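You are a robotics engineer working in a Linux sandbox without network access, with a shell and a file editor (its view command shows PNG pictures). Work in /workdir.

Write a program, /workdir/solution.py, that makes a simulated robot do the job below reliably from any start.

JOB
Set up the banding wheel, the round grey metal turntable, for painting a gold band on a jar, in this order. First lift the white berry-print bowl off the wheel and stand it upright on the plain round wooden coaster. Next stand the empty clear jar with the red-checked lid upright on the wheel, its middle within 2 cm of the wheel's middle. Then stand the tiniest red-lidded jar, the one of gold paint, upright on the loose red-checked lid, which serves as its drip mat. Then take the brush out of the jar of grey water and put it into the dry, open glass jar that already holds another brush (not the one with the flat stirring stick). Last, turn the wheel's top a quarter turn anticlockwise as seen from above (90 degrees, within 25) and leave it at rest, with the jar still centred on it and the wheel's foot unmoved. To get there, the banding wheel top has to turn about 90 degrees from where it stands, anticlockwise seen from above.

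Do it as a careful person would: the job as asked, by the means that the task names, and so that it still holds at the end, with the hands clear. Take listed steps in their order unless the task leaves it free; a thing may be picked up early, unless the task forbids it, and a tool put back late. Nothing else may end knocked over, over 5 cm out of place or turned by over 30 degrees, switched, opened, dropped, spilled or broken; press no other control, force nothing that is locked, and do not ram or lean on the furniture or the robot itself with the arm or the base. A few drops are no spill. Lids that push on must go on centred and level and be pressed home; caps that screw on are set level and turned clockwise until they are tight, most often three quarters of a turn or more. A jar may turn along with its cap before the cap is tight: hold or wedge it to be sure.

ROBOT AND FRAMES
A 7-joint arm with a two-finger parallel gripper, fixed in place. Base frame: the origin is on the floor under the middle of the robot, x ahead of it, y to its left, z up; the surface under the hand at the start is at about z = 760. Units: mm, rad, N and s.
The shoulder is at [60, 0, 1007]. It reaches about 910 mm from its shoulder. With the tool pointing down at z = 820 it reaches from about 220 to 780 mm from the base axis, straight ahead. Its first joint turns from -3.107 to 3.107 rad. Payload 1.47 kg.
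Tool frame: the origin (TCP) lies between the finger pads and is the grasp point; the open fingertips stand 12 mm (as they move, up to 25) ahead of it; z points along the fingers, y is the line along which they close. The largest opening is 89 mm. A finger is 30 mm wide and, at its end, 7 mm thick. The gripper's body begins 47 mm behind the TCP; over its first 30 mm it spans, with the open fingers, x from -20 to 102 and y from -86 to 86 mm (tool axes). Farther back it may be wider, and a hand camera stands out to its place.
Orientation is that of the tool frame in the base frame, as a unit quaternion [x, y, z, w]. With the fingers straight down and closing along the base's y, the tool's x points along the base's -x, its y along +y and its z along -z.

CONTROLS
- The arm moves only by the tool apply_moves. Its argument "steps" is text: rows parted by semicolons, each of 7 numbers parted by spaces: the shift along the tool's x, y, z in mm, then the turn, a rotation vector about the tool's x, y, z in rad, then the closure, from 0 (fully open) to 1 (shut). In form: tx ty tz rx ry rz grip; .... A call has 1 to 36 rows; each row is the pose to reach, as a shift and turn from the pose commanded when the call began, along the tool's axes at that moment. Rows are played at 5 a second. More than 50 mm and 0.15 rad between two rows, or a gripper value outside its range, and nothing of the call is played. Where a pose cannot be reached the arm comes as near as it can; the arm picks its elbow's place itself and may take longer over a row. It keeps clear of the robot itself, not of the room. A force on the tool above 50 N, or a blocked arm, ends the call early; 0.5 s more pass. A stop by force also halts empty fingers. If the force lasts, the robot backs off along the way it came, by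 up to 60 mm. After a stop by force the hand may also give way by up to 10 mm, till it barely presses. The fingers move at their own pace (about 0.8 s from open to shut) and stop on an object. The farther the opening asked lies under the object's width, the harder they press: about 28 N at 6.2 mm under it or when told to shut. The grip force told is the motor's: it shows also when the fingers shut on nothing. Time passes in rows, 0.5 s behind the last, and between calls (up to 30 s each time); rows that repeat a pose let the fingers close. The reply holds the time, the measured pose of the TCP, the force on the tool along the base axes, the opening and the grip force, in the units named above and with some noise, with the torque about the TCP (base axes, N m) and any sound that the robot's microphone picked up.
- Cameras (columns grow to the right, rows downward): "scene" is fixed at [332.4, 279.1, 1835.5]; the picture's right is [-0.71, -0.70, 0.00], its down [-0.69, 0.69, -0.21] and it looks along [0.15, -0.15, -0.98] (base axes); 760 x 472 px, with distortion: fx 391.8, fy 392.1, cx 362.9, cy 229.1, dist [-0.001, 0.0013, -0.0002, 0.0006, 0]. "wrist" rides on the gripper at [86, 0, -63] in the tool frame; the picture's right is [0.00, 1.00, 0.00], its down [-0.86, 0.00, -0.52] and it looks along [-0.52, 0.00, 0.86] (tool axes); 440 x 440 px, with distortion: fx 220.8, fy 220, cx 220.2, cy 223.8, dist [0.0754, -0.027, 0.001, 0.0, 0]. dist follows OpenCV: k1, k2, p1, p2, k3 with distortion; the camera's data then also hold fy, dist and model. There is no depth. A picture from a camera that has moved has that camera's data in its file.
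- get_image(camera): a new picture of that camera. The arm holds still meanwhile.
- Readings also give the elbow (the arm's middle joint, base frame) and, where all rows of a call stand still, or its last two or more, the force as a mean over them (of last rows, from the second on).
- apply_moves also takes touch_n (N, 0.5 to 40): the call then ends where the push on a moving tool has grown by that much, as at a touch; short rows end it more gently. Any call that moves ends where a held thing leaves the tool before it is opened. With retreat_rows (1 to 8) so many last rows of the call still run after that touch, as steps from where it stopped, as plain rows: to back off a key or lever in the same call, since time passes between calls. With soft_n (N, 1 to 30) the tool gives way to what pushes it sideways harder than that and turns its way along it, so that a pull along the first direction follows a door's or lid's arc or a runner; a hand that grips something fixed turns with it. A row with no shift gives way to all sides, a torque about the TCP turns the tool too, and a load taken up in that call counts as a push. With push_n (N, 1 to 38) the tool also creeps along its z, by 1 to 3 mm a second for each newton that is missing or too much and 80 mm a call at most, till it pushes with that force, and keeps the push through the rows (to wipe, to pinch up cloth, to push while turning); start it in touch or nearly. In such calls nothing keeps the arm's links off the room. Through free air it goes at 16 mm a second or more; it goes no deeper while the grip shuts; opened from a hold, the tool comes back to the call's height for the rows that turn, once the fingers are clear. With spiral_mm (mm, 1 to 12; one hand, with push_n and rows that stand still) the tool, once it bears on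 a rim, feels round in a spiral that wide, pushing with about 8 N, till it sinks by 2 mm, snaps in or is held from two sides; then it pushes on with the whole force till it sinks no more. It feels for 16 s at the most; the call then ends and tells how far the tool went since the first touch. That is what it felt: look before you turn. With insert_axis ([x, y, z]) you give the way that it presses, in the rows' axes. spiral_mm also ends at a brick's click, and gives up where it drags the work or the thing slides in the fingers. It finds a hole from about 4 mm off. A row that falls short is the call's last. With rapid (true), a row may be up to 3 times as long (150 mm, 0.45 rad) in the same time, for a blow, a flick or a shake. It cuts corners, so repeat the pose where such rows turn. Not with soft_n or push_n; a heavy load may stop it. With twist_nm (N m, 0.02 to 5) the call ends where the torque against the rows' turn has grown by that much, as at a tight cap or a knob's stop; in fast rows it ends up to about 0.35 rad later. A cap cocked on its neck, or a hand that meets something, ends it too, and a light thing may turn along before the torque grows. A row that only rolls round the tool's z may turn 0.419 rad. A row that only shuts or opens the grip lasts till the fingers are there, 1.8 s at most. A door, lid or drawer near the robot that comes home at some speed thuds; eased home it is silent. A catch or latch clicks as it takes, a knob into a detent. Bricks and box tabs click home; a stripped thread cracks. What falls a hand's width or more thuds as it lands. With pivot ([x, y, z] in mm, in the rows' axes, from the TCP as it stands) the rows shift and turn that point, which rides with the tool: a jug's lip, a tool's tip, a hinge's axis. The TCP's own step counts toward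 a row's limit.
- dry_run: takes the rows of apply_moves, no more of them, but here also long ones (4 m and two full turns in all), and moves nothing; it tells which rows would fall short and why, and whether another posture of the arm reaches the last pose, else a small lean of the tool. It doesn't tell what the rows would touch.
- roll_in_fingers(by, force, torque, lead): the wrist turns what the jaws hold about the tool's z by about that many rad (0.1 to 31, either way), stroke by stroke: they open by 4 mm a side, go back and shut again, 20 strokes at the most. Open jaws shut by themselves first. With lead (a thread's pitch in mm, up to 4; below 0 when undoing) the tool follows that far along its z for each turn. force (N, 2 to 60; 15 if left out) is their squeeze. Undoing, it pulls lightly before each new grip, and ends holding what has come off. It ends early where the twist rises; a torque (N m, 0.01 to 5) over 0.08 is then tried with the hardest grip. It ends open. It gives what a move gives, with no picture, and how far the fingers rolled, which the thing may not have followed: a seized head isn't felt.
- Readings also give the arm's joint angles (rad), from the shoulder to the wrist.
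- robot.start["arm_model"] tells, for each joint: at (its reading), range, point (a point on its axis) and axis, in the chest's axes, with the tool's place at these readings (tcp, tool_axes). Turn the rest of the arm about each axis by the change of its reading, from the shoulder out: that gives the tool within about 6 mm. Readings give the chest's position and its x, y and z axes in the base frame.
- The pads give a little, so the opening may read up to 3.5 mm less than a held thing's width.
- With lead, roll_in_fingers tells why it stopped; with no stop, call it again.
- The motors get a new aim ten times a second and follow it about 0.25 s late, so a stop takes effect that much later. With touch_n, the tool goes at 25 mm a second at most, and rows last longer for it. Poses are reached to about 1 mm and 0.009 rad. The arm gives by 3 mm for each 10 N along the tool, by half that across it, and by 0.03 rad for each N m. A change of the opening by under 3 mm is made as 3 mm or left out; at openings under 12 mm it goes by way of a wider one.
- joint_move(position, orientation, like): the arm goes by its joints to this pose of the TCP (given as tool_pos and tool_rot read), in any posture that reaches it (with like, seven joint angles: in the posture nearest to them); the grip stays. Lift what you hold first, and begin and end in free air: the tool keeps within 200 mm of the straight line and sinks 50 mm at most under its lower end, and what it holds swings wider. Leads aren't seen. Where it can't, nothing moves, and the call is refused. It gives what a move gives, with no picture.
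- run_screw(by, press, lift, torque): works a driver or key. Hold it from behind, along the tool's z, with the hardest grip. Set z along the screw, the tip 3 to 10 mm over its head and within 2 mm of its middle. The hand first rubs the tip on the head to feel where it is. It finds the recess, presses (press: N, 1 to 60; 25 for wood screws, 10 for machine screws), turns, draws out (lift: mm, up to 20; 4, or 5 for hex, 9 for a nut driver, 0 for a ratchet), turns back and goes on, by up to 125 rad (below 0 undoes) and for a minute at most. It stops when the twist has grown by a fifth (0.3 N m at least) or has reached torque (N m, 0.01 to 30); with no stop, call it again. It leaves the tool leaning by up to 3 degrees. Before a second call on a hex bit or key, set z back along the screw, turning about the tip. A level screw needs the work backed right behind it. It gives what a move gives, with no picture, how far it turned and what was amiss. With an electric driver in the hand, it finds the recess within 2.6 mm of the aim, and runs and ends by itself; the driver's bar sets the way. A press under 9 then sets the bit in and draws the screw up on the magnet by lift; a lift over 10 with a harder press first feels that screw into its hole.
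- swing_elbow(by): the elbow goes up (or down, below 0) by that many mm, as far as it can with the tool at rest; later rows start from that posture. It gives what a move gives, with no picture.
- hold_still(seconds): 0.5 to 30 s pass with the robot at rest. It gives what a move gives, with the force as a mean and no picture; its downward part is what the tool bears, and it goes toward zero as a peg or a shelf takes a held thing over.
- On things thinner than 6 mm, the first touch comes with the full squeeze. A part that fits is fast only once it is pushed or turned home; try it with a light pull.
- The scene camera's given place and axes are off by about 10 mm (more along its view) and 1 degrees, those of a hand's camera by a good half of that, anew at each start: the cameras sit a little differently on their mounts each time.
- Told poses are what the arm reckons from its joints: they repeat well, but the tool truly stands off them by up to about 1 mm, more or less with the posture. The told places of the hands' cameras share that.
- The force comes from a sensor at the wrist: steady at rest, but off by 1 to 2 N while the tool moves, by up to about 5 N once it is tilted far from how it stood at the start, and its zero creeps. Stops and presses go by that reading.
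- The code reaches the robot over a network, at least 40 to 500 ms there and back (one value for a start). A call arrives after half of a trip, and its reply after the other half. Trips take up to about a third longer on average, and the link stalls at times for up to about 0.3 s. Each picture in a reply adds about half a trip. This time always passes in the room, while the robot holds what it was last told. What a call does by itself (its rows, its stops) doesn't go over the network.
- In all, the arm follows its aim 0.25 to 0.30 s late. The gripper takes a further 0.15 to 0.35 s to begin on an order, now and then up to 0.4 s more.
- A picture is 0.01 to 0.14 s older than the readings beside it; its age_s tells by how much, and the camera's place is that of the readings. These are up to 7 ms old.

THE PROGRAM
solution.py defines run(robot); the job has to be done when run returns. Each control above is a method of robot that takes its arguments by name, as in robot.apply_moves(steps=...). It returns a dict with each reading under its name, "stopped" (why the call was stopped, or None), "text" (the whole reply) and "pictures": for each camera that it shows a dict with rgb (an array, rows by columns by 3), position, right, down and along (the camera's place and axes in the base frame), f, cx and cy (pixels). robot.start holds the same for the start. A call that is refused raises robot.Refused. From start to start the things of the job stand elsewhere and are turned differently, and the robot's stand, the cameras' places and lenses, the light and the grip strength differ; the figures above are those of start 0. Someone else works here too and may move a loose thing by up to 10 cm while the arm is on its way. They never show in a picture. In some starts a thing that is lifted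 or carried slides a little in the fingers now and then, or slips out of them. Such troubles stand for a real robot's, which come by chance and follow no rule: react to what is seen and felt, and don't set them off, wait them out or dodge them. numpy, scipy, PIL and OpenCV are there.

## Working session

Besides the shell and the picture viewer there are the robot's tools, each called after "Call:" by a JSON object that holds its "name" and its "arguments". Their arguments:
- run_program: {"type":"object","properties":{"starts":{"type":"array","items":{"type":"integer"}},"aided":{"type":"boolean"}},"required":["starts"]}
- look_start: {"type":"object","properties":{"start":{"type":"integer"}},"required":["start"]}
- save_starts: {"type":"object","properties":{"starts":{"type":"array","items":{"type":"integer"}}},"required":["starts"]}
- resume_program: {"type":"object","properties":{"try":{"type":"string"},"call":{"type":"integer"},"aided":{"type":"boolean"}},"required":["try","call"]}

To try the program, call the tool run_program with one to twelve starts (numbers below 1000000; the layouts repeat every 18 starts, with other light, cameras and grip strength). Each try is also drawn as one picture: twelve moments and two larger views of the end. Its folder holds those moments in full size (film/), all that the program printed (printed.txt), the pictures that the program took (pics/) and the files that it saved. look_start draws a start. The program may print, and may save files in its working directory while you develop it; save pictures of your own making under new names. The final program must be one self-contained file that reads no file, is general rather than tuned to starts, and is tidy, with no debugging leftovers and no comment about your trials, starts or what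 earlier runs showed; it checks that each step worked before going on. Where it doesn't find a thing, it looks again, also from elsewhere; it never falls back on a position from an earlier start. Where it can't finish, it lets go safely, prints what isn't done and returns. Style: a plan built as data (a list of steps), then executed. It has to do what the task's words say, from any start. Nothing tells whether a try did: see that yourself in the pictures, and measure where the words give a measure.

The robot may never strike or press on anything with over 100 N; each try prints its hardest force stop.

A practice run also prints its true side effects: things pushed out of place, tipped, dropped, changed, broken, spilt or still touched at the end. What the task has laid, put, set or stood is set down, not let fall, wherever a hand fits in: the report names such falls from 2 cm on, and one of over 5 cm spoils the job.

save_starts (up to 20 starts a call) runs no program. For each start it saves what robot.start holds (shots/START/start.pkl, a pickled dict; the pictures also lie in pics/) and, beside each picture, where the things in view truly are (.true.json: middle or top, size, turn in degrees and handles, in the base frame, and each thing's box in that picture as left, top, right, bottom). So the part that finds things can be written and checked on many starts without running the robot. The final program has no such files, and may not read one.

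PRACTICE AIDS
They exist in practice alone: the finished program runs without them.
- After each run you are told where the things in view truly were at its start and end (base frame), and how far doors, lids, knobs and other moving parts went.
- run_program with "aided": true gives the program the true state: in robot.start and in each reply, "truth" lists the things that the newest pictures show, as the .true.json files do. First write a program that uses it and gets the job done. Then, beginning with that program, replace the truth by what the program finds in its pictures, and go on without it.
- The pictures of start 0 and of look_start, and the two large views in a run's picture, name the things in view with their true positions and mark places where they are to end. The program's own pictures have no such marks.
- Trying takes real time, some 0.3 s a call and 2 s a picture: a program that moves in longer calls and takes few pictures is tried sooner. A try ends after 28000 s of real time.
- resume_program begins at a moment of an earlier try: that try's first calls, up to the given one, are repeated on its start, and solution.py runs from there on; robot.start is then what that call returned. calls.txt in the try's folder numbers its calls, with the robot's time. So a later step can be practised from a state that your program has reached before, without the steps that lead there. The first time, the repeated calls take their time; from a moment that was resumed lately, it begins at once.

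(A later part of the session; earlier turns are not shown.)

Call:
{"name": "run_program", "arguments": {"starts": [1,2,3,4,5,6,7,8], "aided": true}}

```text
start 1: the program ran to its end; ended at 173 s after 135 calls; force stops 0; side effects: none; picture: runs/007_start1/film.png
truly, at the start (base frame, mm): finished berry bowl middle [580.0, 420.0, 860.0], turned -90.0 degrees; plain coaster middle [281.0, 469.0, 767.0], turned 6.0 degrees; empty jar middle [756.0, -149.0, 806.0], turned -90.0 degrees; banding wheel top [580.0, 420.0, 830.0], turned -90.0 degrees; small paint jar middle [666.0, -207.0, 791.0], turned -90.0 degrees; spare lid middle [466.0, 96.0, 765.0], turned 94.0 degrees; 25 mm flat brush middle [855.0, 29.0, 869.0], turned -53.0 degrees; brush jar middle [908.0, -105.0, 805.0], turned -73.0 degrees; banding wheel top middle [580.0, 420.0, 823.0], turned to 0.0 degrees (shut 0.0, open 360.0)
truly, at the end (base frame, mm): finished berry bowl middle [281.0, 469.0, 804.0], turned -63.0 degrees; empty jar middle [579.0, 420.0, 866.0], turned 68.0 degrees; small paint jar middle [466.0, 97.0, 793.0], turned -58.0 degrees; spare lid middle [466.0, 96.0, 765.0], turned 94.0 degrees; 25 mm flat brush middle [888.0, -122.0, 876.0], turned -135.0 degrees; brush jar middle [905.0, -103.0, 805.0], turned -66.0 degrees; banding wheel top middle [580.0, 420.0, 823.0], turned to 89.6 degrees (shut 0.0, open 360.0); empty jar lid middle [579.0, 420.0, 900.0], turned 68.0 degrees; flat paper bag middle [715.0, 172.0, 766.0], turned -90.0 degrees; flat paper bag middle [718.0, 166.0, 762.0], turned -90.0 degrees; small paint jar lid middle [466.0, 97.0, 812.0], turned -58.0 degrees
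truly, parts that move: banding wheel top turns from 0 (shut) to 360 (open) degrees: 0 at the start, -0.1 to 91.6 on the way, 89.6 at the end

start 2: the program ran to its end; ended at 174 s after 135 calls; force stops 0; side effects: none; picture: runs/007_start2/film.png
truly, at the start (base frame, mm): finished berry bowl middle [580.0, 420.0, 860.0], turned -90.0 degrees; plain coaster middle [412.0, 491.0, 767.0], turned 148.0 degrees; empty jar middle [756.0, -149.0, 806.0], turned -90.0 degrees; banding wheel top [580.0, 420.0, 830.0], turned -90.0 degrees; small paint jar middle [666.0, -207.0, 791.0], turned -90.0 degrees; spare lid middle [338.0, 277.0, 765.0], turned 98.0 degrees; 25 mm flat brush middle [855.0, 29.0, 869.0], turned -53.0 degrees; brush jar middle [908.0, -105.0, 805.0], turned -73.0 degrees; banding wheel top middle [580.0, 420.0, 823.0], turned to 0.0 degrees (shut 0.0, open 360.0); banding wheel middle [580.0, 420.0, 785.0], turned -90.0 degrees
truly, at the end (base frame, mm): finished berry bowl middle [412.0, 491.0, 804.0], turned -75.0 degrees; empty jar middle [581.0, 420.0, 866.0], turned 70.0 degrees; small paint jar middle [338.0, 277.0, 793.0], turned -26.0 degrees; spare lid middle [338.0, 277.0, 765.0], turned 98.0 degrees; 25 mm flat brush middle [890.0, -123.0, 876.0], turned -137.0 degrees; brush jar middle [908.0, -105.0, 805.0], turned -73.0 degrees; banding wheel top middle [580.0, 420.0, 823.0], turned to 89.9 degrees (shut 0.0, open 360.0); empty jar lid middle [581.0, 420.0, 900.0], turned 70.0 degrees; banding wheel middle [580.0, 420.0, 785.0], turned -90.0 degrees; small paint jar lid middle [338.0, 277.0, 812.0], turned -26.0 degrees; flat paper bag middle [715.0, 172.0, 766.0], turned -90.0 degrees; flat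 paper bag middle [718.0, 166.0, 762.0], turned -90.0 degrees
truly, parts that move: banding wheel top turns from 0 (shut) to 360 (open) degrees: 0 at the start, -0.5 to 91.7 on the way, 89.9 at the end

start 3: the program ran to its end; ended at 172 s after 135 calls; force stops 0; side effects: none; picture: runs/007_start3/film.png
truly, at the start (base frame, mm): finished berry bowl middle [580.0, 420.0, 860.0], turned -90.0 degrees; plain coaster middle [367.0, 342.0, 767.0], turned -6.0 degrees; empty jar middle [756.0, -149.0, 806.0], turned -90.0 degrees; banding wheel top [580.0, 420.0, 830.0], turned -90.0 degrees; small paint jar middle [666.0, -207.0, 791.0], turned -90.0 degrees; spare lid middle [405.0, 97.0, 765.0], turned -5.0 degrees; 25 mm flat brush middle [855.0, 29.0, 869.0], turned -53.0 degrees; brush jar middle [908.0, -105.0, 805.0], turned -73.0 degrees; banding wheel top middle [580.0, 420.0, 823.0], turned to 0.0 degrees (shut 0.0, open 360.0); berry print dish middle [397.0, -201.0, 781.0], turned -90.0 degrees; crumpled plastic film middle [548.0, -173.0, 777.0], its own corners [[492.0, -58.0, 768.0], [514.0, -279.0, 770.0], [611.0, -292.0, 770.0], [564.0, -102.0, 768.0]], 97% lying open; glue jar lid middle [702.0, -73.0, 851.0], turned -90.0 degrees; twist of napkin middle [516.0, -201.0, 770.0], turned -90.0 degrees; cotton wad middle [606.0, -98.0, 786.0]; woven mat middle [420.0, -211.0, 764.0], turned -94.0 degrees; cotton wad middle [589.0, -76.0, 774.0]
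truly, at the end (base frame, mm): finished berry bowl middle [367.0, 342.0, 804.0], turned -81.0 degrees; plain coaster middle [367.0, 342.0, 767.0], turned -6.0 degrees; spare lid middle [405.0, 97.0, 765.0], turned -5.0 degrees; 25 mm flat brush middle [889.0, -122.0, 876.0], turned -136.0 degrees; brush jar middle [907.0, -105.0, 805.0], turned -70.0 degrees; banding wheel top middle [580.0, 420.0, 823.0], turned to 87.6 degrees (shut 0.0, open 360.0); empty jar lid middle [580.0, 420.0, 900.0], turned 68.0 degrees; flat paper bag middle [715.0, 172.0, 766.0], turned -90.0 degrees; flat paper bag middle [718.0, 166.0, 762.0], turned -90.0 degrees; small paint jar lid middle [405.0, 97.0, 812.0], turned -56.0 degrees
truly, parts that move: banding wheel top turns from 0 (shut) to 360 (open) degrees: 0 at the start, -1.7 to 90.6 on the way, 87.6 at the end

start 4: the program ran to its end; ended at 167 s after 135 calls; force stops 0; side effects: none; picture: runs/007_start4/film.png
truly, at the start (base frame, mm): finished berry bowl middle [580.0, 370.0, 860.0], turned -90.0 degrees; plain coaster middle [361.0, 351.0, 767.0], turned 63.0 degrees; empty jar middle [756.0, -199.0, 806.0], turned -90.0 degrees; banding wheel top [580.0, 370.0, 830.0], turned -90.0 degrees; small paint jar middle [666.0, -257.0, 791.0], turned -90.0 degrees; spare lid middle [336.0, 54.0, 765.0], turned -19.0 degrees; 25 mm flat brush middle [855.0, -21.0, 869.0], turned -53.0 degrees; brush jar middle [908.0, -155.0, 805.0], turned -73.0 degrees; banding wheel top middle [580.0, 370.0, 823.0], turned to 0.0 degrees (shut 0.0, open 360.0); cotton wad middle [589.0, -126.0, 774.0]; cotton wad middle [606.0, -148.0, 786.0]; glue jar lid middle [702.0, -123.0, 851.0], turned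 -90.0 degrees; berry print dish middle [397.0, -251.0, 781.0], turned -90.0 degrees
truly, at the end (base frame, mm): finished berry bowl middle [361.0, 352.0, 804.0], turned -75.0 degrees; plain coaster middle [361.0, 351.0, 767.0], turned 63.0 degrees; 25 mm flat brush middle [889.0, -172.0, 876.0], turned -135.0 degrees; brush jar middle [907.0, -154.0, 805.0], turned -70.0 degrees; banding wheel top middle [580.0, 370.0, 823.0], turned to 89.9 degrees (shut 0.0, open 360.0); empty jar lid middle [579.0, 370.0, 900.0], turned 74.0 degrees; flat paper bag middle [715.0, 122.0, 766.0], turned -90.0 degrees; flat paper bag middle [718.0, 116.0, 762.0], turned -90.0 degrees
truly, parts that move: banding wheel top turns from 0 (shut) to 360 (open) degrees: 0 at the start, -0.5 to 91.2 on the way, 89.9 at the end

start 5: the program ran to its end; ended at 166 s after 135 calls; force stops 0; side effects: none; picture: runs/007_start5/film.png
truly, at the start (base frame, mm): finished berry bowl middle [580.0, 420.0, 860.0], turned -90.0 degrees; plain coaster middle [390.0, 273.0, 767.0], turned -170.0 degrees; empty jar middle [756.0, -149.0, 806.0], turned -90.0 degrees; banding wheel top [580.0, 420.0, 830.0], turned -90.0 degrees; small paint jar middle [666.0, -207.0, 791.0], turned -90.0 degrees; spare lid middle [483.0, 108.0, 765.0], turned 158.0 degrees; 25 mm flat brush middle [855.0, 29.0, 869.0], turned -53.0 degrees; brush jar middle [908.0, -105.0, 805.0], turned -73.0 degrees; banding wheel top middle [580.0, 420.0, 823.0], turned to 0.0 degrees (shut 0.0, open 360.0); glue jar lid middle [702.0, -73.0, 851.0], turned -90.0 degrees; cotton wad middle [606.0, -97.0, 786.0]; cotton wad middle [589.0, -76.0, 774.0]; crumpled plastic film middle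 [548.0, -173.0, 777.0], its own corners [[492.0, -58.0, 768.0], [514.0, -279.0, 770.0], [611.0, -292.0, 770.0], [564.0, -102.0, 768.0]], 97% lying open; berry print dish middle [397.0, -201.0, 781.0], turned -90.0 degrees; cotton pad middle [613.0, -133.0, 778.0]; twist of napkin middle [516.0, -201.0, 770.0], turned -90.0 degrees
truly, at the end (base frame, mm): finished berry bowl middle [390.0, 274.0, 804.0], turned -89.0 degrees; plain coaster middle [390.0, 273.0, 767.0], turned -171.0 degrees; empty jar middle [579.0, 421.0, 866.0], turned 69.0 degrees; small paint jar middle [483.0, 108.0, 793.0], turned -57.0 degrees; spare lid middle [483.0, 108.0, 765.0], turned 158.0 degrees; 25 mm flat brush middle [888.0, -122.0, 876.0], turned -134.0 degrees; brush jar middle [905.0, -104.0, 805.0], turned -65.0 degrees; banding wheel top middle [580.0, 420.0, 823.0], turned to 88.4 degrees (shut 0.0, open 360.0); empty jar lid middle [579.0, 421.0, 900.0], turned 69.0 degrees; small paint jar lid middle [483.0, 108.0, 812.0], turned -57.0 degrees; flat paper bag middle [715.0, 172.0, 766.0], turned -90.0 degrees; flat paper bag middle [718.0, 166.0, 762.0], turned -90.0 degrees
truly, parts that move: banding wheel top turns from 0 (shut) to 360 (open) degrees: 0 at the start, -1 to 90.3 on the way, 88.4 at the end

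start 6: the program ran to its end; ended at 169 s after 135 calls; force stops 0; side effects: none; picture: runs/007_start6/film.png
truly, at the start (base frame, mm): finished berry bowl middle [579.0, 409.0, 860.0], turned 84.0 degrees; plain coaster middle [410.0, 505.0, 767.0], turned -123.0 degrees; empty jar middle [756.0, -149.0, 806.0], turned -90.0 degrees; banding wheel top [580.0, 420.0, 830.0], turned -90.0 degrees; small paint jar middle [666.0, -207.0, 791.0], turned -90.0 degrees; spare lid middle [343.0, 120.0, 765.0], turned 110.0 degrees; 25 mm flat brush middle [855.0, 29.0, 869.0], turned -53.0 degrees; brush jar middle [908.0, -105.0, 805.0], turned -73.0 degrees; banding wheel top middle [580.0, 420.0, 823.0], turned to -0.0 degrees (shut 0.0, open 360.0); banding wheel middle [580.0, 420.0, 785.0], turned -90.0 degrees; flat paper bag middle [715.0, 172.0, 766.0], turned -90.0 degrees; flat paper bag middle [718.0, 166.0, 762.0], turned -90.0 degrees
truly, at the end (base frame, mm): finished berry bowl middle [411.0, 505.0, 804.0], turned 99.0 degrees; plain coaster middle [410.0, 505.0, 767.0], turned -123.0 degrees; empty jar middle [581.0, 421.0, 866.0], turned 68.0 degrees; small paint jar middle [343.0, 119.0, 793.0], turned -48.0 degrees; spare lid middle [343.0, 120.0, 765.0], turned 110.0 degrees; 25 mm flat brush middle [889.0, -122.0, 876.0], turned -136.0 degrees; brush jar middle [907.0, -105.0, 805.0], turned -71.0 degrees; banding wheel top middle [580.0, 420.0, 823.0], turned to 88.0 degrees (shut 0.0, open 360.0); empty jar lid middle [581.0, 421.0, 900.0], turned 68.0 degrees; flat paper bag middle [715.0, 172.0, 766.0], turned -90.0 degrees; flat paper bag middle [718.0, 166.0, 762.0], turned -90.0 degrees; small paint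 jar lid middle [343.0, 119.0, 812.0], turned -48.0 degrees
truly, parts that move: banding wheel top turns from 0 (shut) to 360 (open) degrees: -0 at the start, -1.3 to 89.7 on the way, 88 at the end

start 7: the program ran to its end; ended at 200 s after 138 calls; force stops 0; side effects: none; picture: runs/007_start7/film.png
truly, at the start (base frame, mm): finished berry bowl middle [580.0, 370.0, 860.0], turned -90.0 degrees; plain coaster middle [297.0, 61.0, 767.0], turned -76.0 degrees; empty jar middle [756.0, -199.0, 806.0], turned -90.0 degrees; banding wheel top [580.0, 370.0, 830.0], turned -90.0 degrees; small paint jar middle [666.0, -257.0, 791.0], turned -90.0 degrees; spare lid middle [380.0, 197.0, 765.0], turned -172.0 degrees; 25 mm flat brush middle [855.0, -21.0, 869.0], turned -53.0 degrees; brush jar middle [908.0, -155.0, 805.0], turned -73.0 degrees; banding wheel top middle [580.0, 370.0, 823.0], turned to 0.0 degrees (shut 0.0, open 360.0); banding wheel middle [580.0, 370.0, 785.0], turned -90.0 degrees; flat paper bag middle [715.0, 122.0, 766.0], turned -90.0 degrees; flat paper bag middle [718.0, 116.0, 762.0], turned -90.0 degrees
truly, at the end (base frame, mm): finished berry bowl middle [296.0, 61.0, 804.0], turned -168.0 degrees; empty jar middle [580.0, 371.0, 866.0], turned 66.0 degrees; small paint jar middle [380.0, 198.0, 793.0], turned -36.0 degrees; spare lid middle [380.0, 197.0, 765.0], turned -172.0 degrees; 25 mm flat brush middle [888.0, -171.0, 876.0], turned -136.0 degrees; brush jar middle [907.0, -154.0, 805.0], turned -70.0 degrees; banding wheel top middle [580.0, 370.0, 823.0], turned to 91.2 degrees (shut 0.0, open 360.0); empty jar lid middle [580.0, 371.0, 900.0], turned 66.0 degrees; small paint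 jar lid middle [380.0, 198.0, 812.0], turned -36.0 degrees; flat paper bag middle [715.0, 122.0, 766.0], turned -90.0 degrees; flat paper bag middle [718.0, 116.0, 762.0], turned -90.0 degrees
truly, parts that move: banding wheel top turns from 0 (shut) to 360 (open) degrees: 0 at the start, 0 to 92.5 on the way, 91.2 at the end

start 8: the program ran to its end; ended at 218 s after 135 calls; force stops 0; side effects: none; picture: runs/007_start8/film.png
truly, at the start (base frame, mm): finished berry bowl middle [582.0, 408.0, 860.0], turned 178.0 degrees; plain coaster middle [423.0, 531.0, 767.0], turned 133.0 degrees; empty jar middle [756.0, -149.0, 806.0], turned -90.0 degrees; banding wheel top [580.0, 420.0, 830.0], turned -90.0 degrees; small paint jar middle [666.0, -207.0, 791.0], turned -90.0 degrees; spare lid middle [378.0, 198.0, 765.0], turned 41.0 degrees; 25 mm flat brush middle [855.0, 29.0, 869.0], turned -53.0 degrees; brush jar middle [908.0, -105.0, 805.0], turned -73.0 degrees; banding wheel top middle [580.0, 420.0, 823.0], turned to -0.0 degrees (shut 0.0, open 360.0); berry print dish middle [397.0, -201.0, 781.0], turned -90.0 degrees; woven mat middle [420.0, -211.0, 764.0], turned -94.0 degrees; cotton wad middle [589.0, -76.0, 774.0]; crumpled plastic film middle [548.0, -173.0, 777.0], its own corners [[492.0, -58.0, 768.0], [514.0, -279.0, 770.0], [611.0, -292.0, 770.0], [564.0, -102.0, 768.0]], 97% lying open; twist of napkin middle [516.0, -201.0, 770.0], turned -90.0 degrees; cotton wad middle [606.0, -98.0, 786.0]; cotton pad middle [613.0, -133.0, 778.0]
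truly, at the end (base frame, mm): finished berry bowl middle [423.0, 531.0, 804.0], turned -164.0 degrees; plain coaster middle [423.0, 531.0, 767.0], turned 133.0 degrees; empty jar middle [580.0, 419.0, 866.0], turned 70.0 degrees; small paint jar middle [378.0, 199.0, 793.0], turned -40.0 degrees; spare lid middle [378.0, 198.0, 765.0], turned 41.0 degrees; 25 mm flat brush middle [890.0, -124.0, 876.0], turned -135.0 degrees; brush jar middle [908.0, -106.0, 805.0], turned -74.0 degrees; banding wheel top middle [580.0, 420.0, 823.0], turned to 91.7 degrees (shut 0.0, open 360.0); empty jar lid middle [580.0, 419.0, 900.0], turned 70.0 degrees; flat paper bag middle [715.0, 172.0, 766.0], turned -90.0 degrees; flat paper bag middle [718.0, 166.0, 762.0], turned -90.0 degrees
truly, parts that move: banding wheel top turns from 0 (shut) to 360 (open) degrees: -0 at the start, -0 to 92.3 on the way, 91.7 at the end
```

```bash
cd /workdir; for r in runs/007_*; do echo == $r; grep -E '^!!|^az|T 20 mm' $r/log.txt | cut -c1-150; grep -E '^   (enter|wall|slide|slide2|lean) .*stopped' $r/log.txt | cut -c1-110; python3 - $r <<'E'
import sys,re,numpy as np
sec=None; prev=None
for l in open(sys.argv[1]+'/log.txt'):
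    if re.match('[A-Z]{3}',l): sec=l.strip(); prev=None
    m=re.match(r'   (\w+) t=.* rel \[([^\]]*)\] tilt (\d+).* w ([\d.]+)',l)
    if m:
        v=np.array(m[2].split(),float)
        if prev is not None and np.linalg.norm(v-prev)>2.2 and not m[1].startswith(('open','back')): print('   slid',sec,m[1],(v-prev).round(1),m[3],m[4])
        prev=v
E
done
```

```text
== runs/007_start1
az -45.0
!! moved brush jar [908.0, -105.0, 805.0] -> [905.0, -103.0, 805.0] -66.0 1 at wall 135.7 [ 888.7 -123.9 1021.5]
!! moved 20 mm flat brush [922.0, -133.0, 860.0] -> [922.0, -129.0, 860.0] -56.0 57 at wall 135.7 [ 888.7 -123.9 1021.5]
   T 20 mm flat brush [923.0, -129.0, 860.0] -55.0 57 [763.0, 956.0] 
== runs/007_start2
az -45.0
   T 20 mm flat brush [923.0, -133.0, 860.0] -62.0 57 [763.0, 956.0] 
!! short  [573.7 338.7 957.6] [573.7 338.8 954.2] [-0.337, 0.513, 0.965, 1.768, -0.082, 0.796, -0.911] None
== runs/007_start3
az -45.0
   T 20 mm flat brush [922.0, -131.0, 860.0] -60.0 57 [763.0, 956.0] 
!! short  [573.4 337.7 957.6] [572.2 338.3 954. ] [-0.342, 0.51, 0.97, 1.775, -0.08, 0.794, -0.909] None
== runs/007_start4
az -45.0
   T 20 mm flat brush [923.0, -181.0, 860.0] -60.0 57 [763.0, 956.0] 
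   slid BOWL lift15 [-0.2  0.8  2.5] 0 6.0
   slid BRUSH over [-1.3 -1.5 -1.1] 91 10.9
== runs/007_start5
az -45.0
!! moved brush jar [908.0, -105.0, 805.0] -> [905.0, -103.0, 805.0] -66.0 0 at wall 130.2 [ 888.7 -123.3 1021.6]
!! moved 20 mm flat brush [922.0, -133.0, 860.0] -> [923.0, -129.0, 860.0] -56.0 57 at wall 130.2 [ 888.7 -123.3 1021.6]
   T 20 mm flat brush [923.0, -129.0, 860.0] -55.0 57 [763.0, 956.0] 
== runs/007_start6
az -45.0
!! moved 20 mm flat brush [920.0, -134.0, 860.0] -> [923.0, -132.0, 860.0] -60.0 57 at nudge 135.8 [ 893.7 -119.8  997.1]
   T 20 mm flat brush [923.0, -132.0, 860.0] -60.0 57 [763.0, 956.0] 
== runs/007_start7
az -45.0
!! moved 20 mm flat brush [920.0, -183.0, 861.0] -> [922.0, -181.0, 860.0] -60.0 57 at nudge 162.1 [ 893.6 -169.1  997.3]
   T 20 mm flat brush [922.0, -181.0, 860.0] -60.0 57 [763.0, 956.0] 
== runs/007_start8
az -45.0
   T 20 mm flat brush [923.0, -133.0, 860.0] -63.0 57 [763.0, 956.0] 
```

```bash
cd /workdir; ls; ls dev runs | head -100; cat dev/base.py dev/armcls.py dev/aided.py
```

```text
dev
pics
runs
shots
solution.py
start0
tab.py
dev:
aided.py
armcls.py
base.py
kin.py
mont.py
vt.py

runs:
002_start0
003_start0
004_start0
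005_start0
006_start0
006_start4
006_start9
007_start1
007_start2
007_start3
007_start4
007_start5
007_start6
007_start7
007_start8
import numpy as np, pickle, cv2
from scipy.spatial.transform import Rotation as Rot
np.set_printoptions(precision=2,suppress=True,linewidth=150)
def tool(az,tilt,roll=0):
    return (Rot.from_euler('z',az)*Rot.from_euler('y',-tilt)*Rot.from_quat([1,0,0,0])*Rot.from_euler('z',roll)).as_matrix()
D=np.radians
class H:
    def __init__(s,robot):
        s.r=robot; s.last=robot.start; s.grip=0.; s.n=0
    @property
    def p(s): return np.array(s.last['tool_pos'],float)
    @property
    def R(s): return Rot.from_quat(s.last['tool_rot']).as_matrix()
    def go(s,p,R=None,grip=None,step=45,hold=0,**kw):
        if grip is not None: s.grip=grip
        R=s.R if R is None else R
        d=s.R.T@(np.array(p)-s.p); rv=Rot.from_matrix(s.R.T@R).as_rotvec()
        n=int(max(1,np.ceil(np.linalg.norm(d)/step),np.ceil(np.linalg.norm(rv)/.14)))
        rows=[np.r_[d*k/n,rv*k/n,s.grip] for k in range(1,n+1)]
        rows+=rows[-1:]*hold
        s.last=s.r.apply_moves(steps='; '.join(' '.join(f'{v:.4f}' for v in r) for r in rows),**kw)
        l=s.last
        print('go',np.array(p),'->',s.p,'angerr',round(np.degrees(Rot.from_matrix(s.R.T@R).magnitude()),1),'F',l['wrist_force'],'T',l['wrist_torque'],'w',l['width'],l['gripper_force'],'q',l['joint angles'],l['stopped'],list(l.get('pictures',{})))
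        return l
    def jm(s,p,R,like=None):
        kw={} if like is None else dict(like=[float(v) for v in like])
        s.last=s.r.joint_move(position=[float(v) for v in p],orientation=[float(v) for v in Rot.from_matrix(R).as_quat()],**kw)
        print('jm',s.last['text'])
    def pic(s,cam='wrist',name=None):
        l=s.r.get_image(camera=cam); s.n+=1
        d=dict(l['pictures'][cam]); d['truth']=l.get('truth'); d['tool_pos']=s.last['tool_pos']; d['tool_rot']=s.last['tool_rot']
        pickle.dump(d,open(f'v{s.n:02d}_{name or cam}.pkl','wb'))
        return l
EZ=np.array([0,0,1.])
def U(a): return np.array([np.cos(a),np.sin(a),0.])
def Rz(a): return Rot.from_euler('z',a).as_matrix()
def G(w): return float(np.clip(1-w/89,0,1))
def tr(l,*names):
    out=None
    for t in l.get('truth') or []:
        if t['name'] in names and 'centre' in t:
            print('   T',t['name'],t['centre'],t.get('yaw'),t.get('tilt'),t.get('foot_top_z'),t.get('now','')); out=t
    return out
def rimframe(a,beta,side=1):
    u=U(a); s=u*np.sin(beta)+EZ*np.cos(beta); y=side*(u*np.cos(beta)-EZ*np.sin(beta))
    return np.c_[np.cross(y,-s),y,-s]
def rows_txt(h,poses,grip):
    return '; '.join(' '.join(f'{v:.4f}' for v in np.r_[h.R.T@(p-h.p),Rot.from_matrix(h.R.T@R).as_rotvec(),grip]) for p,R in poses)
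class Arm:
    def __init__(s,start):
        m=start['arm_model']; s.at=np.array(m['at']); s.rng=np.array(m['range']); s.pt=np.array(m['point']); s.ax=np.array(m['axis'])
        s.ax/=np.linalg.norm(s.ax,axis=1)[:,None]
        s.tcp=np.array(m['tcp']); s.R0=np.array(m['tool_axes']).T
        s.C=np.array(start['chest axes']).T; s.c=np.array(start['chest position'])
    def fk(s,q,links=False):
        R=np.eye(3); t=np.zeros(3); P=[]; A=[]
        for i in range(7):
            P.append(R@s.pt[i]+t); A.append(R@s.ax[i])
            r=Rot.from_rotvec(s.ax[i]*(q[i]-s.at[i])).as_matrix()
            t=R@(s.pt[i]-r@s.pt[i])+t; R=R@r
        p=s.C@(R@s.tcp+t)+s.c; Rt=s.C@R@s.R0
        if links: return p,Rt,np.array(P)@s.C.T+s.c,np.array(A)@s.C.T
        return p,Rt
    def ik(s,p,R,q0):
        def f(q):
            a,b=s.fk(q)
            return np.r_[a-p,200*Rot.from_matrix(b@R.T).as_rotvec(),0.3*(q-q0)]
        r=least_squares(f,np.clip(q0,s.rng[:,0]+.01,s.rng[:,1]-.01),bounds=(s.rng[:,0],s.rng[:,1]))
        return r.x,np.linalg.norm(r.fun[:6])
from scipy.optimize import least_squares
from scipy.spatial.transform import Slerp
def unit(v): return v/np.linalg.norm(v)
def bframe(d,az,theta):
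    f=unit(U(az)-d*(U(az)@d)); z=f*np.sin(theta)-d*np.cos(theta); x=f*np.cos(theta)+d*np.sin(theta)
    return np.c_[x,np.cross(z,x),z]
def azof(p): return np.arctan2(p[1],p[0]-60)
class H2(H):
    T={}; held=None
    def note(s,l,tag):
        for t in l.get('truth') or []:
            if 'centre' not in t: continue
            o=s.T.get(t['name']); s.T[t['name']]=t
            if t['name']==s.held and not tag.startswith('pic'):
                rel=s.R.T@(np.array(t['centre'])-s.p)
                print(f"   {tag} t={s.last['t']} tcp {s.p} rel {rel} tilt {t.get('tilt')} z {t.get('foot_top_z')} w {s.last['width']} F {s.last['wrist_force']} {s.last['stopped'] or ''}"[:260])
            elif o and t['name']!=s.held and t['name'] in KEY and np.linalg.norm(np.subtract(o['centre'],t['centre']))>2.5:
                print('!! moved',t['name'],o['centre'],'->',t['centre'],t.get('yaw'),t.get('tilt'),'at',tag,s.last['t'],s.p)
    def go(s,p,R=None,grip=None,step=35,hold=1,tag='',**kw):
        if grip is not None: s.grip=grip
        R=s.R if R is None else R
        d=s.R.T@(np.array(p)-s.p); rv=Rot.from_matrix(s.R.T@R).as_rotvec()
        n=int(min(33,max(1,np.ceil(np.linalg.norm(d)/step),np.ceil(np.linalg.norm(rv)/.12))))
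        rows=[np.r_[d*k/n,rv*k/n,s.grip] for k in range(1,n+1)]
        rows+=rows[-1:]*hold
        s.last=s.r.apply_moves(steps='; '.join(' '.join(f'{v:.4f}' for v in r) for r in rows),**kw)
        if np.linalg.norm(s.p-p)>3 and not kw: print('!! short',tag,p,s.p,s.last['joint angles'],s.last['stopped'])
        extra=[x for x in s.last['text'].split('\n') if x.split(':')[0] not in KNOWN and not x.startswith('stopped')]
        if extra: print('!! text',tag,extra)
        s.note(s.last,tag); return s.last
    def ok(s,poses): return 'every row' in s.r.dry_run(steps=rows_txt(s,poses,s.grip))['text']
    def home(s,p,R):
        q,e=s.arm.ik(p,R,np.array([azof(p),0.1,0,2,0,.6,0])); s.last=s.r.joint_move(position=[float(v) for v in p],orientation=[float(v) for v in Rot.from_matrix(R).as_quat()],like=[float(v) for v in q])
    def see(s,cam='wrist',tag=''): s.note(s.pic(cam,cam+'_'+tag),'pic'+tag)
    def c(s,n): return np.array(s.T[n]['centre'],float)
KNOWN={'t','tool_pos','tool_rot','wrist_force','wrist_torque','width','gripper_force','joint angles','elbow','chest position','chest axes','mean force',"joints allow a turn about the tool's z of"}
KEY=('finished berry bowl','plain coaster','empty jar','small paint jar','spare lid','25 mm flat brush','20 mm flat brush','brush jar','rinse water jar','banding wheel','glue jar')
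def flat(p): return np.r_[p[:2],0.]
def look(h,p,dist=250,tag=''):
    R=tool(azof(p),D(31)); h.go(np.array(p)+EZ*dist-R@np.array([86,0,-63.]),R,tag='look',hold=2); h.see(tag=tag)
def carry(h,name,g,R,opening,foot,onto,top,lift,turns):
    h.go(g-70*R[:,2] if name==KEY[0] else g+80*EZ,R,G(opening),tag='pre'); h.see(tag='pre')
    h.go(g,R,step=15,tag='down'); h.see(tag='down')
    h.held=name
    h.go(g,R,1.,hold=3,tag='close'); h.see(tag='close')
    h.go(g+EZ*15,R,step=8,tag='lift15')
    h.go(g+EZ*lift,R,step=20,tag='lift'); h.see(tag='lift')
    off=g-foot; t=flat(h.c(onto))+EZ*top
    for a in turns(t):
        p=t+Rz(a)@off; R2=Rz(a)@R; hi=flat(p)+EZ*max(h.p[2],p[2]+30)
        if h.ok([((h.p+hi)/2,Rz(a/2)@R),(hi,R2),(p,R2)]): break
    else: print('!! no turn')
    h.go((h.p+hi)/2,Rz(a/2)@R,step=30,tag='half'); h.go(hi,R2,step=30,tag='over'); h.see(tag='over'); h.see('scene',tag='over')
    p=flat(h.c(onto))+EZ*top+Rz(a)@off
    h.go(p+EZ*20,R2,step=15,tag='low')
    h.go(p-EZ*10,R2,step=4,touch_n=3,tag='touch')
    h.go(h.p,None,G(opening),hold=3,tag='open'); h.held=None; h.see(tag='open')
    h.go(h.p-70*h.R[:,2] if name==KEY[0] else h.p+80*EZ,step=20,tag='up')
def wrap(a): return (a+np.pi)%(2*np.pi)-np.pi
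def run(robot):
    import sys
    out=sys.stdout; sys.stdout=open('log.txt','w')
    try: run2(robot)
    finally: sys.stdout.close(); sys.stdout=out
def run2(robot):
    h=H2(robot); h.T={}; h.arm=Arm(robot.start); h.note(robot.start,'start')
    CAM=np.array([86,0,-63.])
    for k,(az,r,z,tl,yaw) in enumerate([(-.35,560,1180,42,.5),(-.1,420,1150,18,-.5),(.2,560,1180,45,-.45),(.55,420,1150,18,.45),(.85,520,1180,38,-.4)]):
        R=tool(az+yaw,D(tl)); p=np.array([60,0,z])+r*U(az)-R@CAM
        if k==0: h.home(p,R)
        else: h.go(p,R,tag='survey',hold=2)
        h.see(tag=f's{k}')
    h.see('scene',tag='s')
    print('BOWL'); b=h.c(KEY[0]); look(h,b,230,'bowl'); b=h.c(KEY[0])
    a=azof(b)+np.pi; R=rimframe(a,D(15),1); g=flat(b)+EZ*890+69*U(a)+3*R[:,2]
    carry(h,KEY[0],g,R,40,flat(b)+EZ*829,'plain coaster',774,30,lambda t:[wrap(azof(t)-azof(b))+k for k in (0,-.5,.5,-1,1,-1.5,1.5)])
    h.go(h.p+EZ*100,grip=0.); look(h,h.c(KEY[0]),250,'bowl2'); look(h,h.c('banding wheel top'),250,'wheel')
    print('JAR'); h.home(np.array([560,-100,1050.]),tool(-.2,D(31))); look(h,h.c('empty jar'),250,'jar'); j=h.c('empty jar')
    carry(h,'empty jar',flat(j)+EZ*824,tool(D(-30),D(15)),89,flat(j)+EZ*769,'banding wheel top',830,105,lambda t:[azof(t)+D(30)+k for k in (0,-.3,.3)])
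    look(h,h.c('empty jar'),250,'jar2')
    print('SMALL'); look(h,h.c('small paint jar'),250,'small'); j=h.c('small paint jar')
    carry(h,'small paint jar',flat(j)+EZ*803,tool(azof(j),D(10)),70,flat(j)+EZ*769,'spare lid',770,60,lambda t:[azof(t)-azof(j)+k for k in (0,-.5,.5,-1,1)])
    h.go(h.p+EZ*100,grip=0.); look(h,h.c('small paint jar'),250,'small2')
    print('BRUSH'); h.home(np.array([600,0,1100.]),tool(0,D(45)))
    w=flat(h.c('25 mm flat brush'))
    h.go(w+[-130,-60,1070],tool(0,D(50)),hold=2); h.see(tag='b0')
    h.go(w+[-70,30,1030],tool(-.55,D(50)),hold=2); h.see(tag='b1')
    h.go(w+[-30,-100,1020],tool(-.15,D(45)),hold=2); h.see(tag='b2')
    h.go(w+[-80,-150,1000],tool(.3,D(52)),hold=2); h.see(tag='b3')
    B=h.T[KEY[5]]; c=np.array(B['centre']); d=U(D(B['yaw']))*np.cos(D(B['tilt']))+EZ*np.sin(D(B['tilt']))
    th=D(56); L=181; R=bframe(d,D(22),th); g=c+70*d
    h.go(g-70*R[:,2],R,G(45),tag='pre'); h.see(tag='pre'); print(h.last['joint angles'])
    h.go(g,R,step=15); h.held=KEY[5]
    h.go(g,R,G(20)); h.go(g,R,1.,hold=3,tag='close'); h.see(tag='close')
    w=flat(h.c('rinse water jar'))
    h.go(g+8*d-4*flat(d)/.37,R,step=4,tag='l1')
    h.go(w+EZ*(785+L),bframe(EZ,D(15),th),step=10,tag='l2')
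    h.go(w+EZ*(906+L),step=20,tag='l3'); h.see(tag='lift')
    j=flat(h.c('brush jar')); a=U(D(-63))
    for az in D(np.array([-50,-45,-40,-35,-30])):
        R=bframe(EZ,az,th); out=U(az-np.pi/2); wall=j+27*out
        d0=unit(EZ-.2*U(az)); R0=bframe(d0,az+.1,th); ent=j-5*a+8*out
        mid=(w+j)/2+EZ*(906+L)-30*U(0); Rm=bframe(unit(EZ+.1*U(0)),D(-15),th)
        if h.ok([(mid,Rm),(ent+EZ*880+d0*L,R0),(ent+EZ*(840+L),R),(wall+EZ*(840+L),R),(wall+EZ*(765+L),R)]): break
    print('az',np.degrees(az))
    h.go(mid,Rm,step=25,tag='mid'); h.see(tag='mid')
    h.go(ent+EZ*880+d0*L,R0,step=25,tag='over'); h.see(tag='over')
    h.go(ent+EZ*(840+L),R,step=5,touch_n=3,tag='enter'); print(h.last['joint angles'])
    h.go(wall+EZ*(840+L),R,step=5,tag='wall')
    h.go(wall+EZ*(816+L),R,step=5,touch_n=3,tag='slide')
    h.go(j+19.5*out+EZ*(816+L),R,step=4,tag='nudge')
    h.go(j+22*out+EZ*(816+L),R,step=4,tag='back')
    h.go(j+22*out+EZ*(782+L),R,step=4,touch_n=3,tag='slide2')
    lean=D(5); d2=EZ*np.cos(lean)+out*np.sin(lean); R=bframe(d2,az,th); rim=j+24*out+EZ*850
    h.go(rim+d2*(L-74),R,step=5,touch_n=3,tag='lean')
    h.go(rim+d2*(L-96),R,step=4,touch_n=3,tag='floor')
    h.go(h.p,R,G(18),hold=3,tag='open1'); h.go(h.p,R,G(40),hold=3,tag='open2'); h.see(tag='open')
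    h.go(h.p-60*R[:,2],R,step=10,tag='back'); h.held=None
    h.go(j+[-110,20,1020],tool(-.1,D(55)),0.); h.see(tag='b4'); tr(h.last,KEY[5],KEY[6],KEY[7])
    print('WHEEL'); b=h.c('banding wheel top'); az=azof(b)
    h.home(np.array([520,200,1060.]),tool(.4,D(31))); look(h,b,260,'w0')
    def wp(a,z): 
        R=tool(a,D(25)); return np.r_[b[:2],z]-72*U(a)-25*R[:,2],R
    h.go(*wp(az-D(45),950),1.)
    h.go(*wp(az-D(45),848),step=20)
    h.go(*wp(az-D(45),820),step=3,touch_n=3)
    z=(h.p+25*h.R[:,2])[2]
    h.last=robot.apply_moves(steps=rows_txt(h,[wp(az-D(45)+D(a),z-1) for a in [0,0,0]+list(range(5,91,5))+[90,90]],1.),push_n=4)
    print(z,h.last['wrist_force'],h.p,h.last['stopped']); tr(h.last,'banding wheel top')
    h.go(h.p+EZ*100); h.grip=0.; look(h,b,260,'w1'); h.see('scene',tag='end')
```

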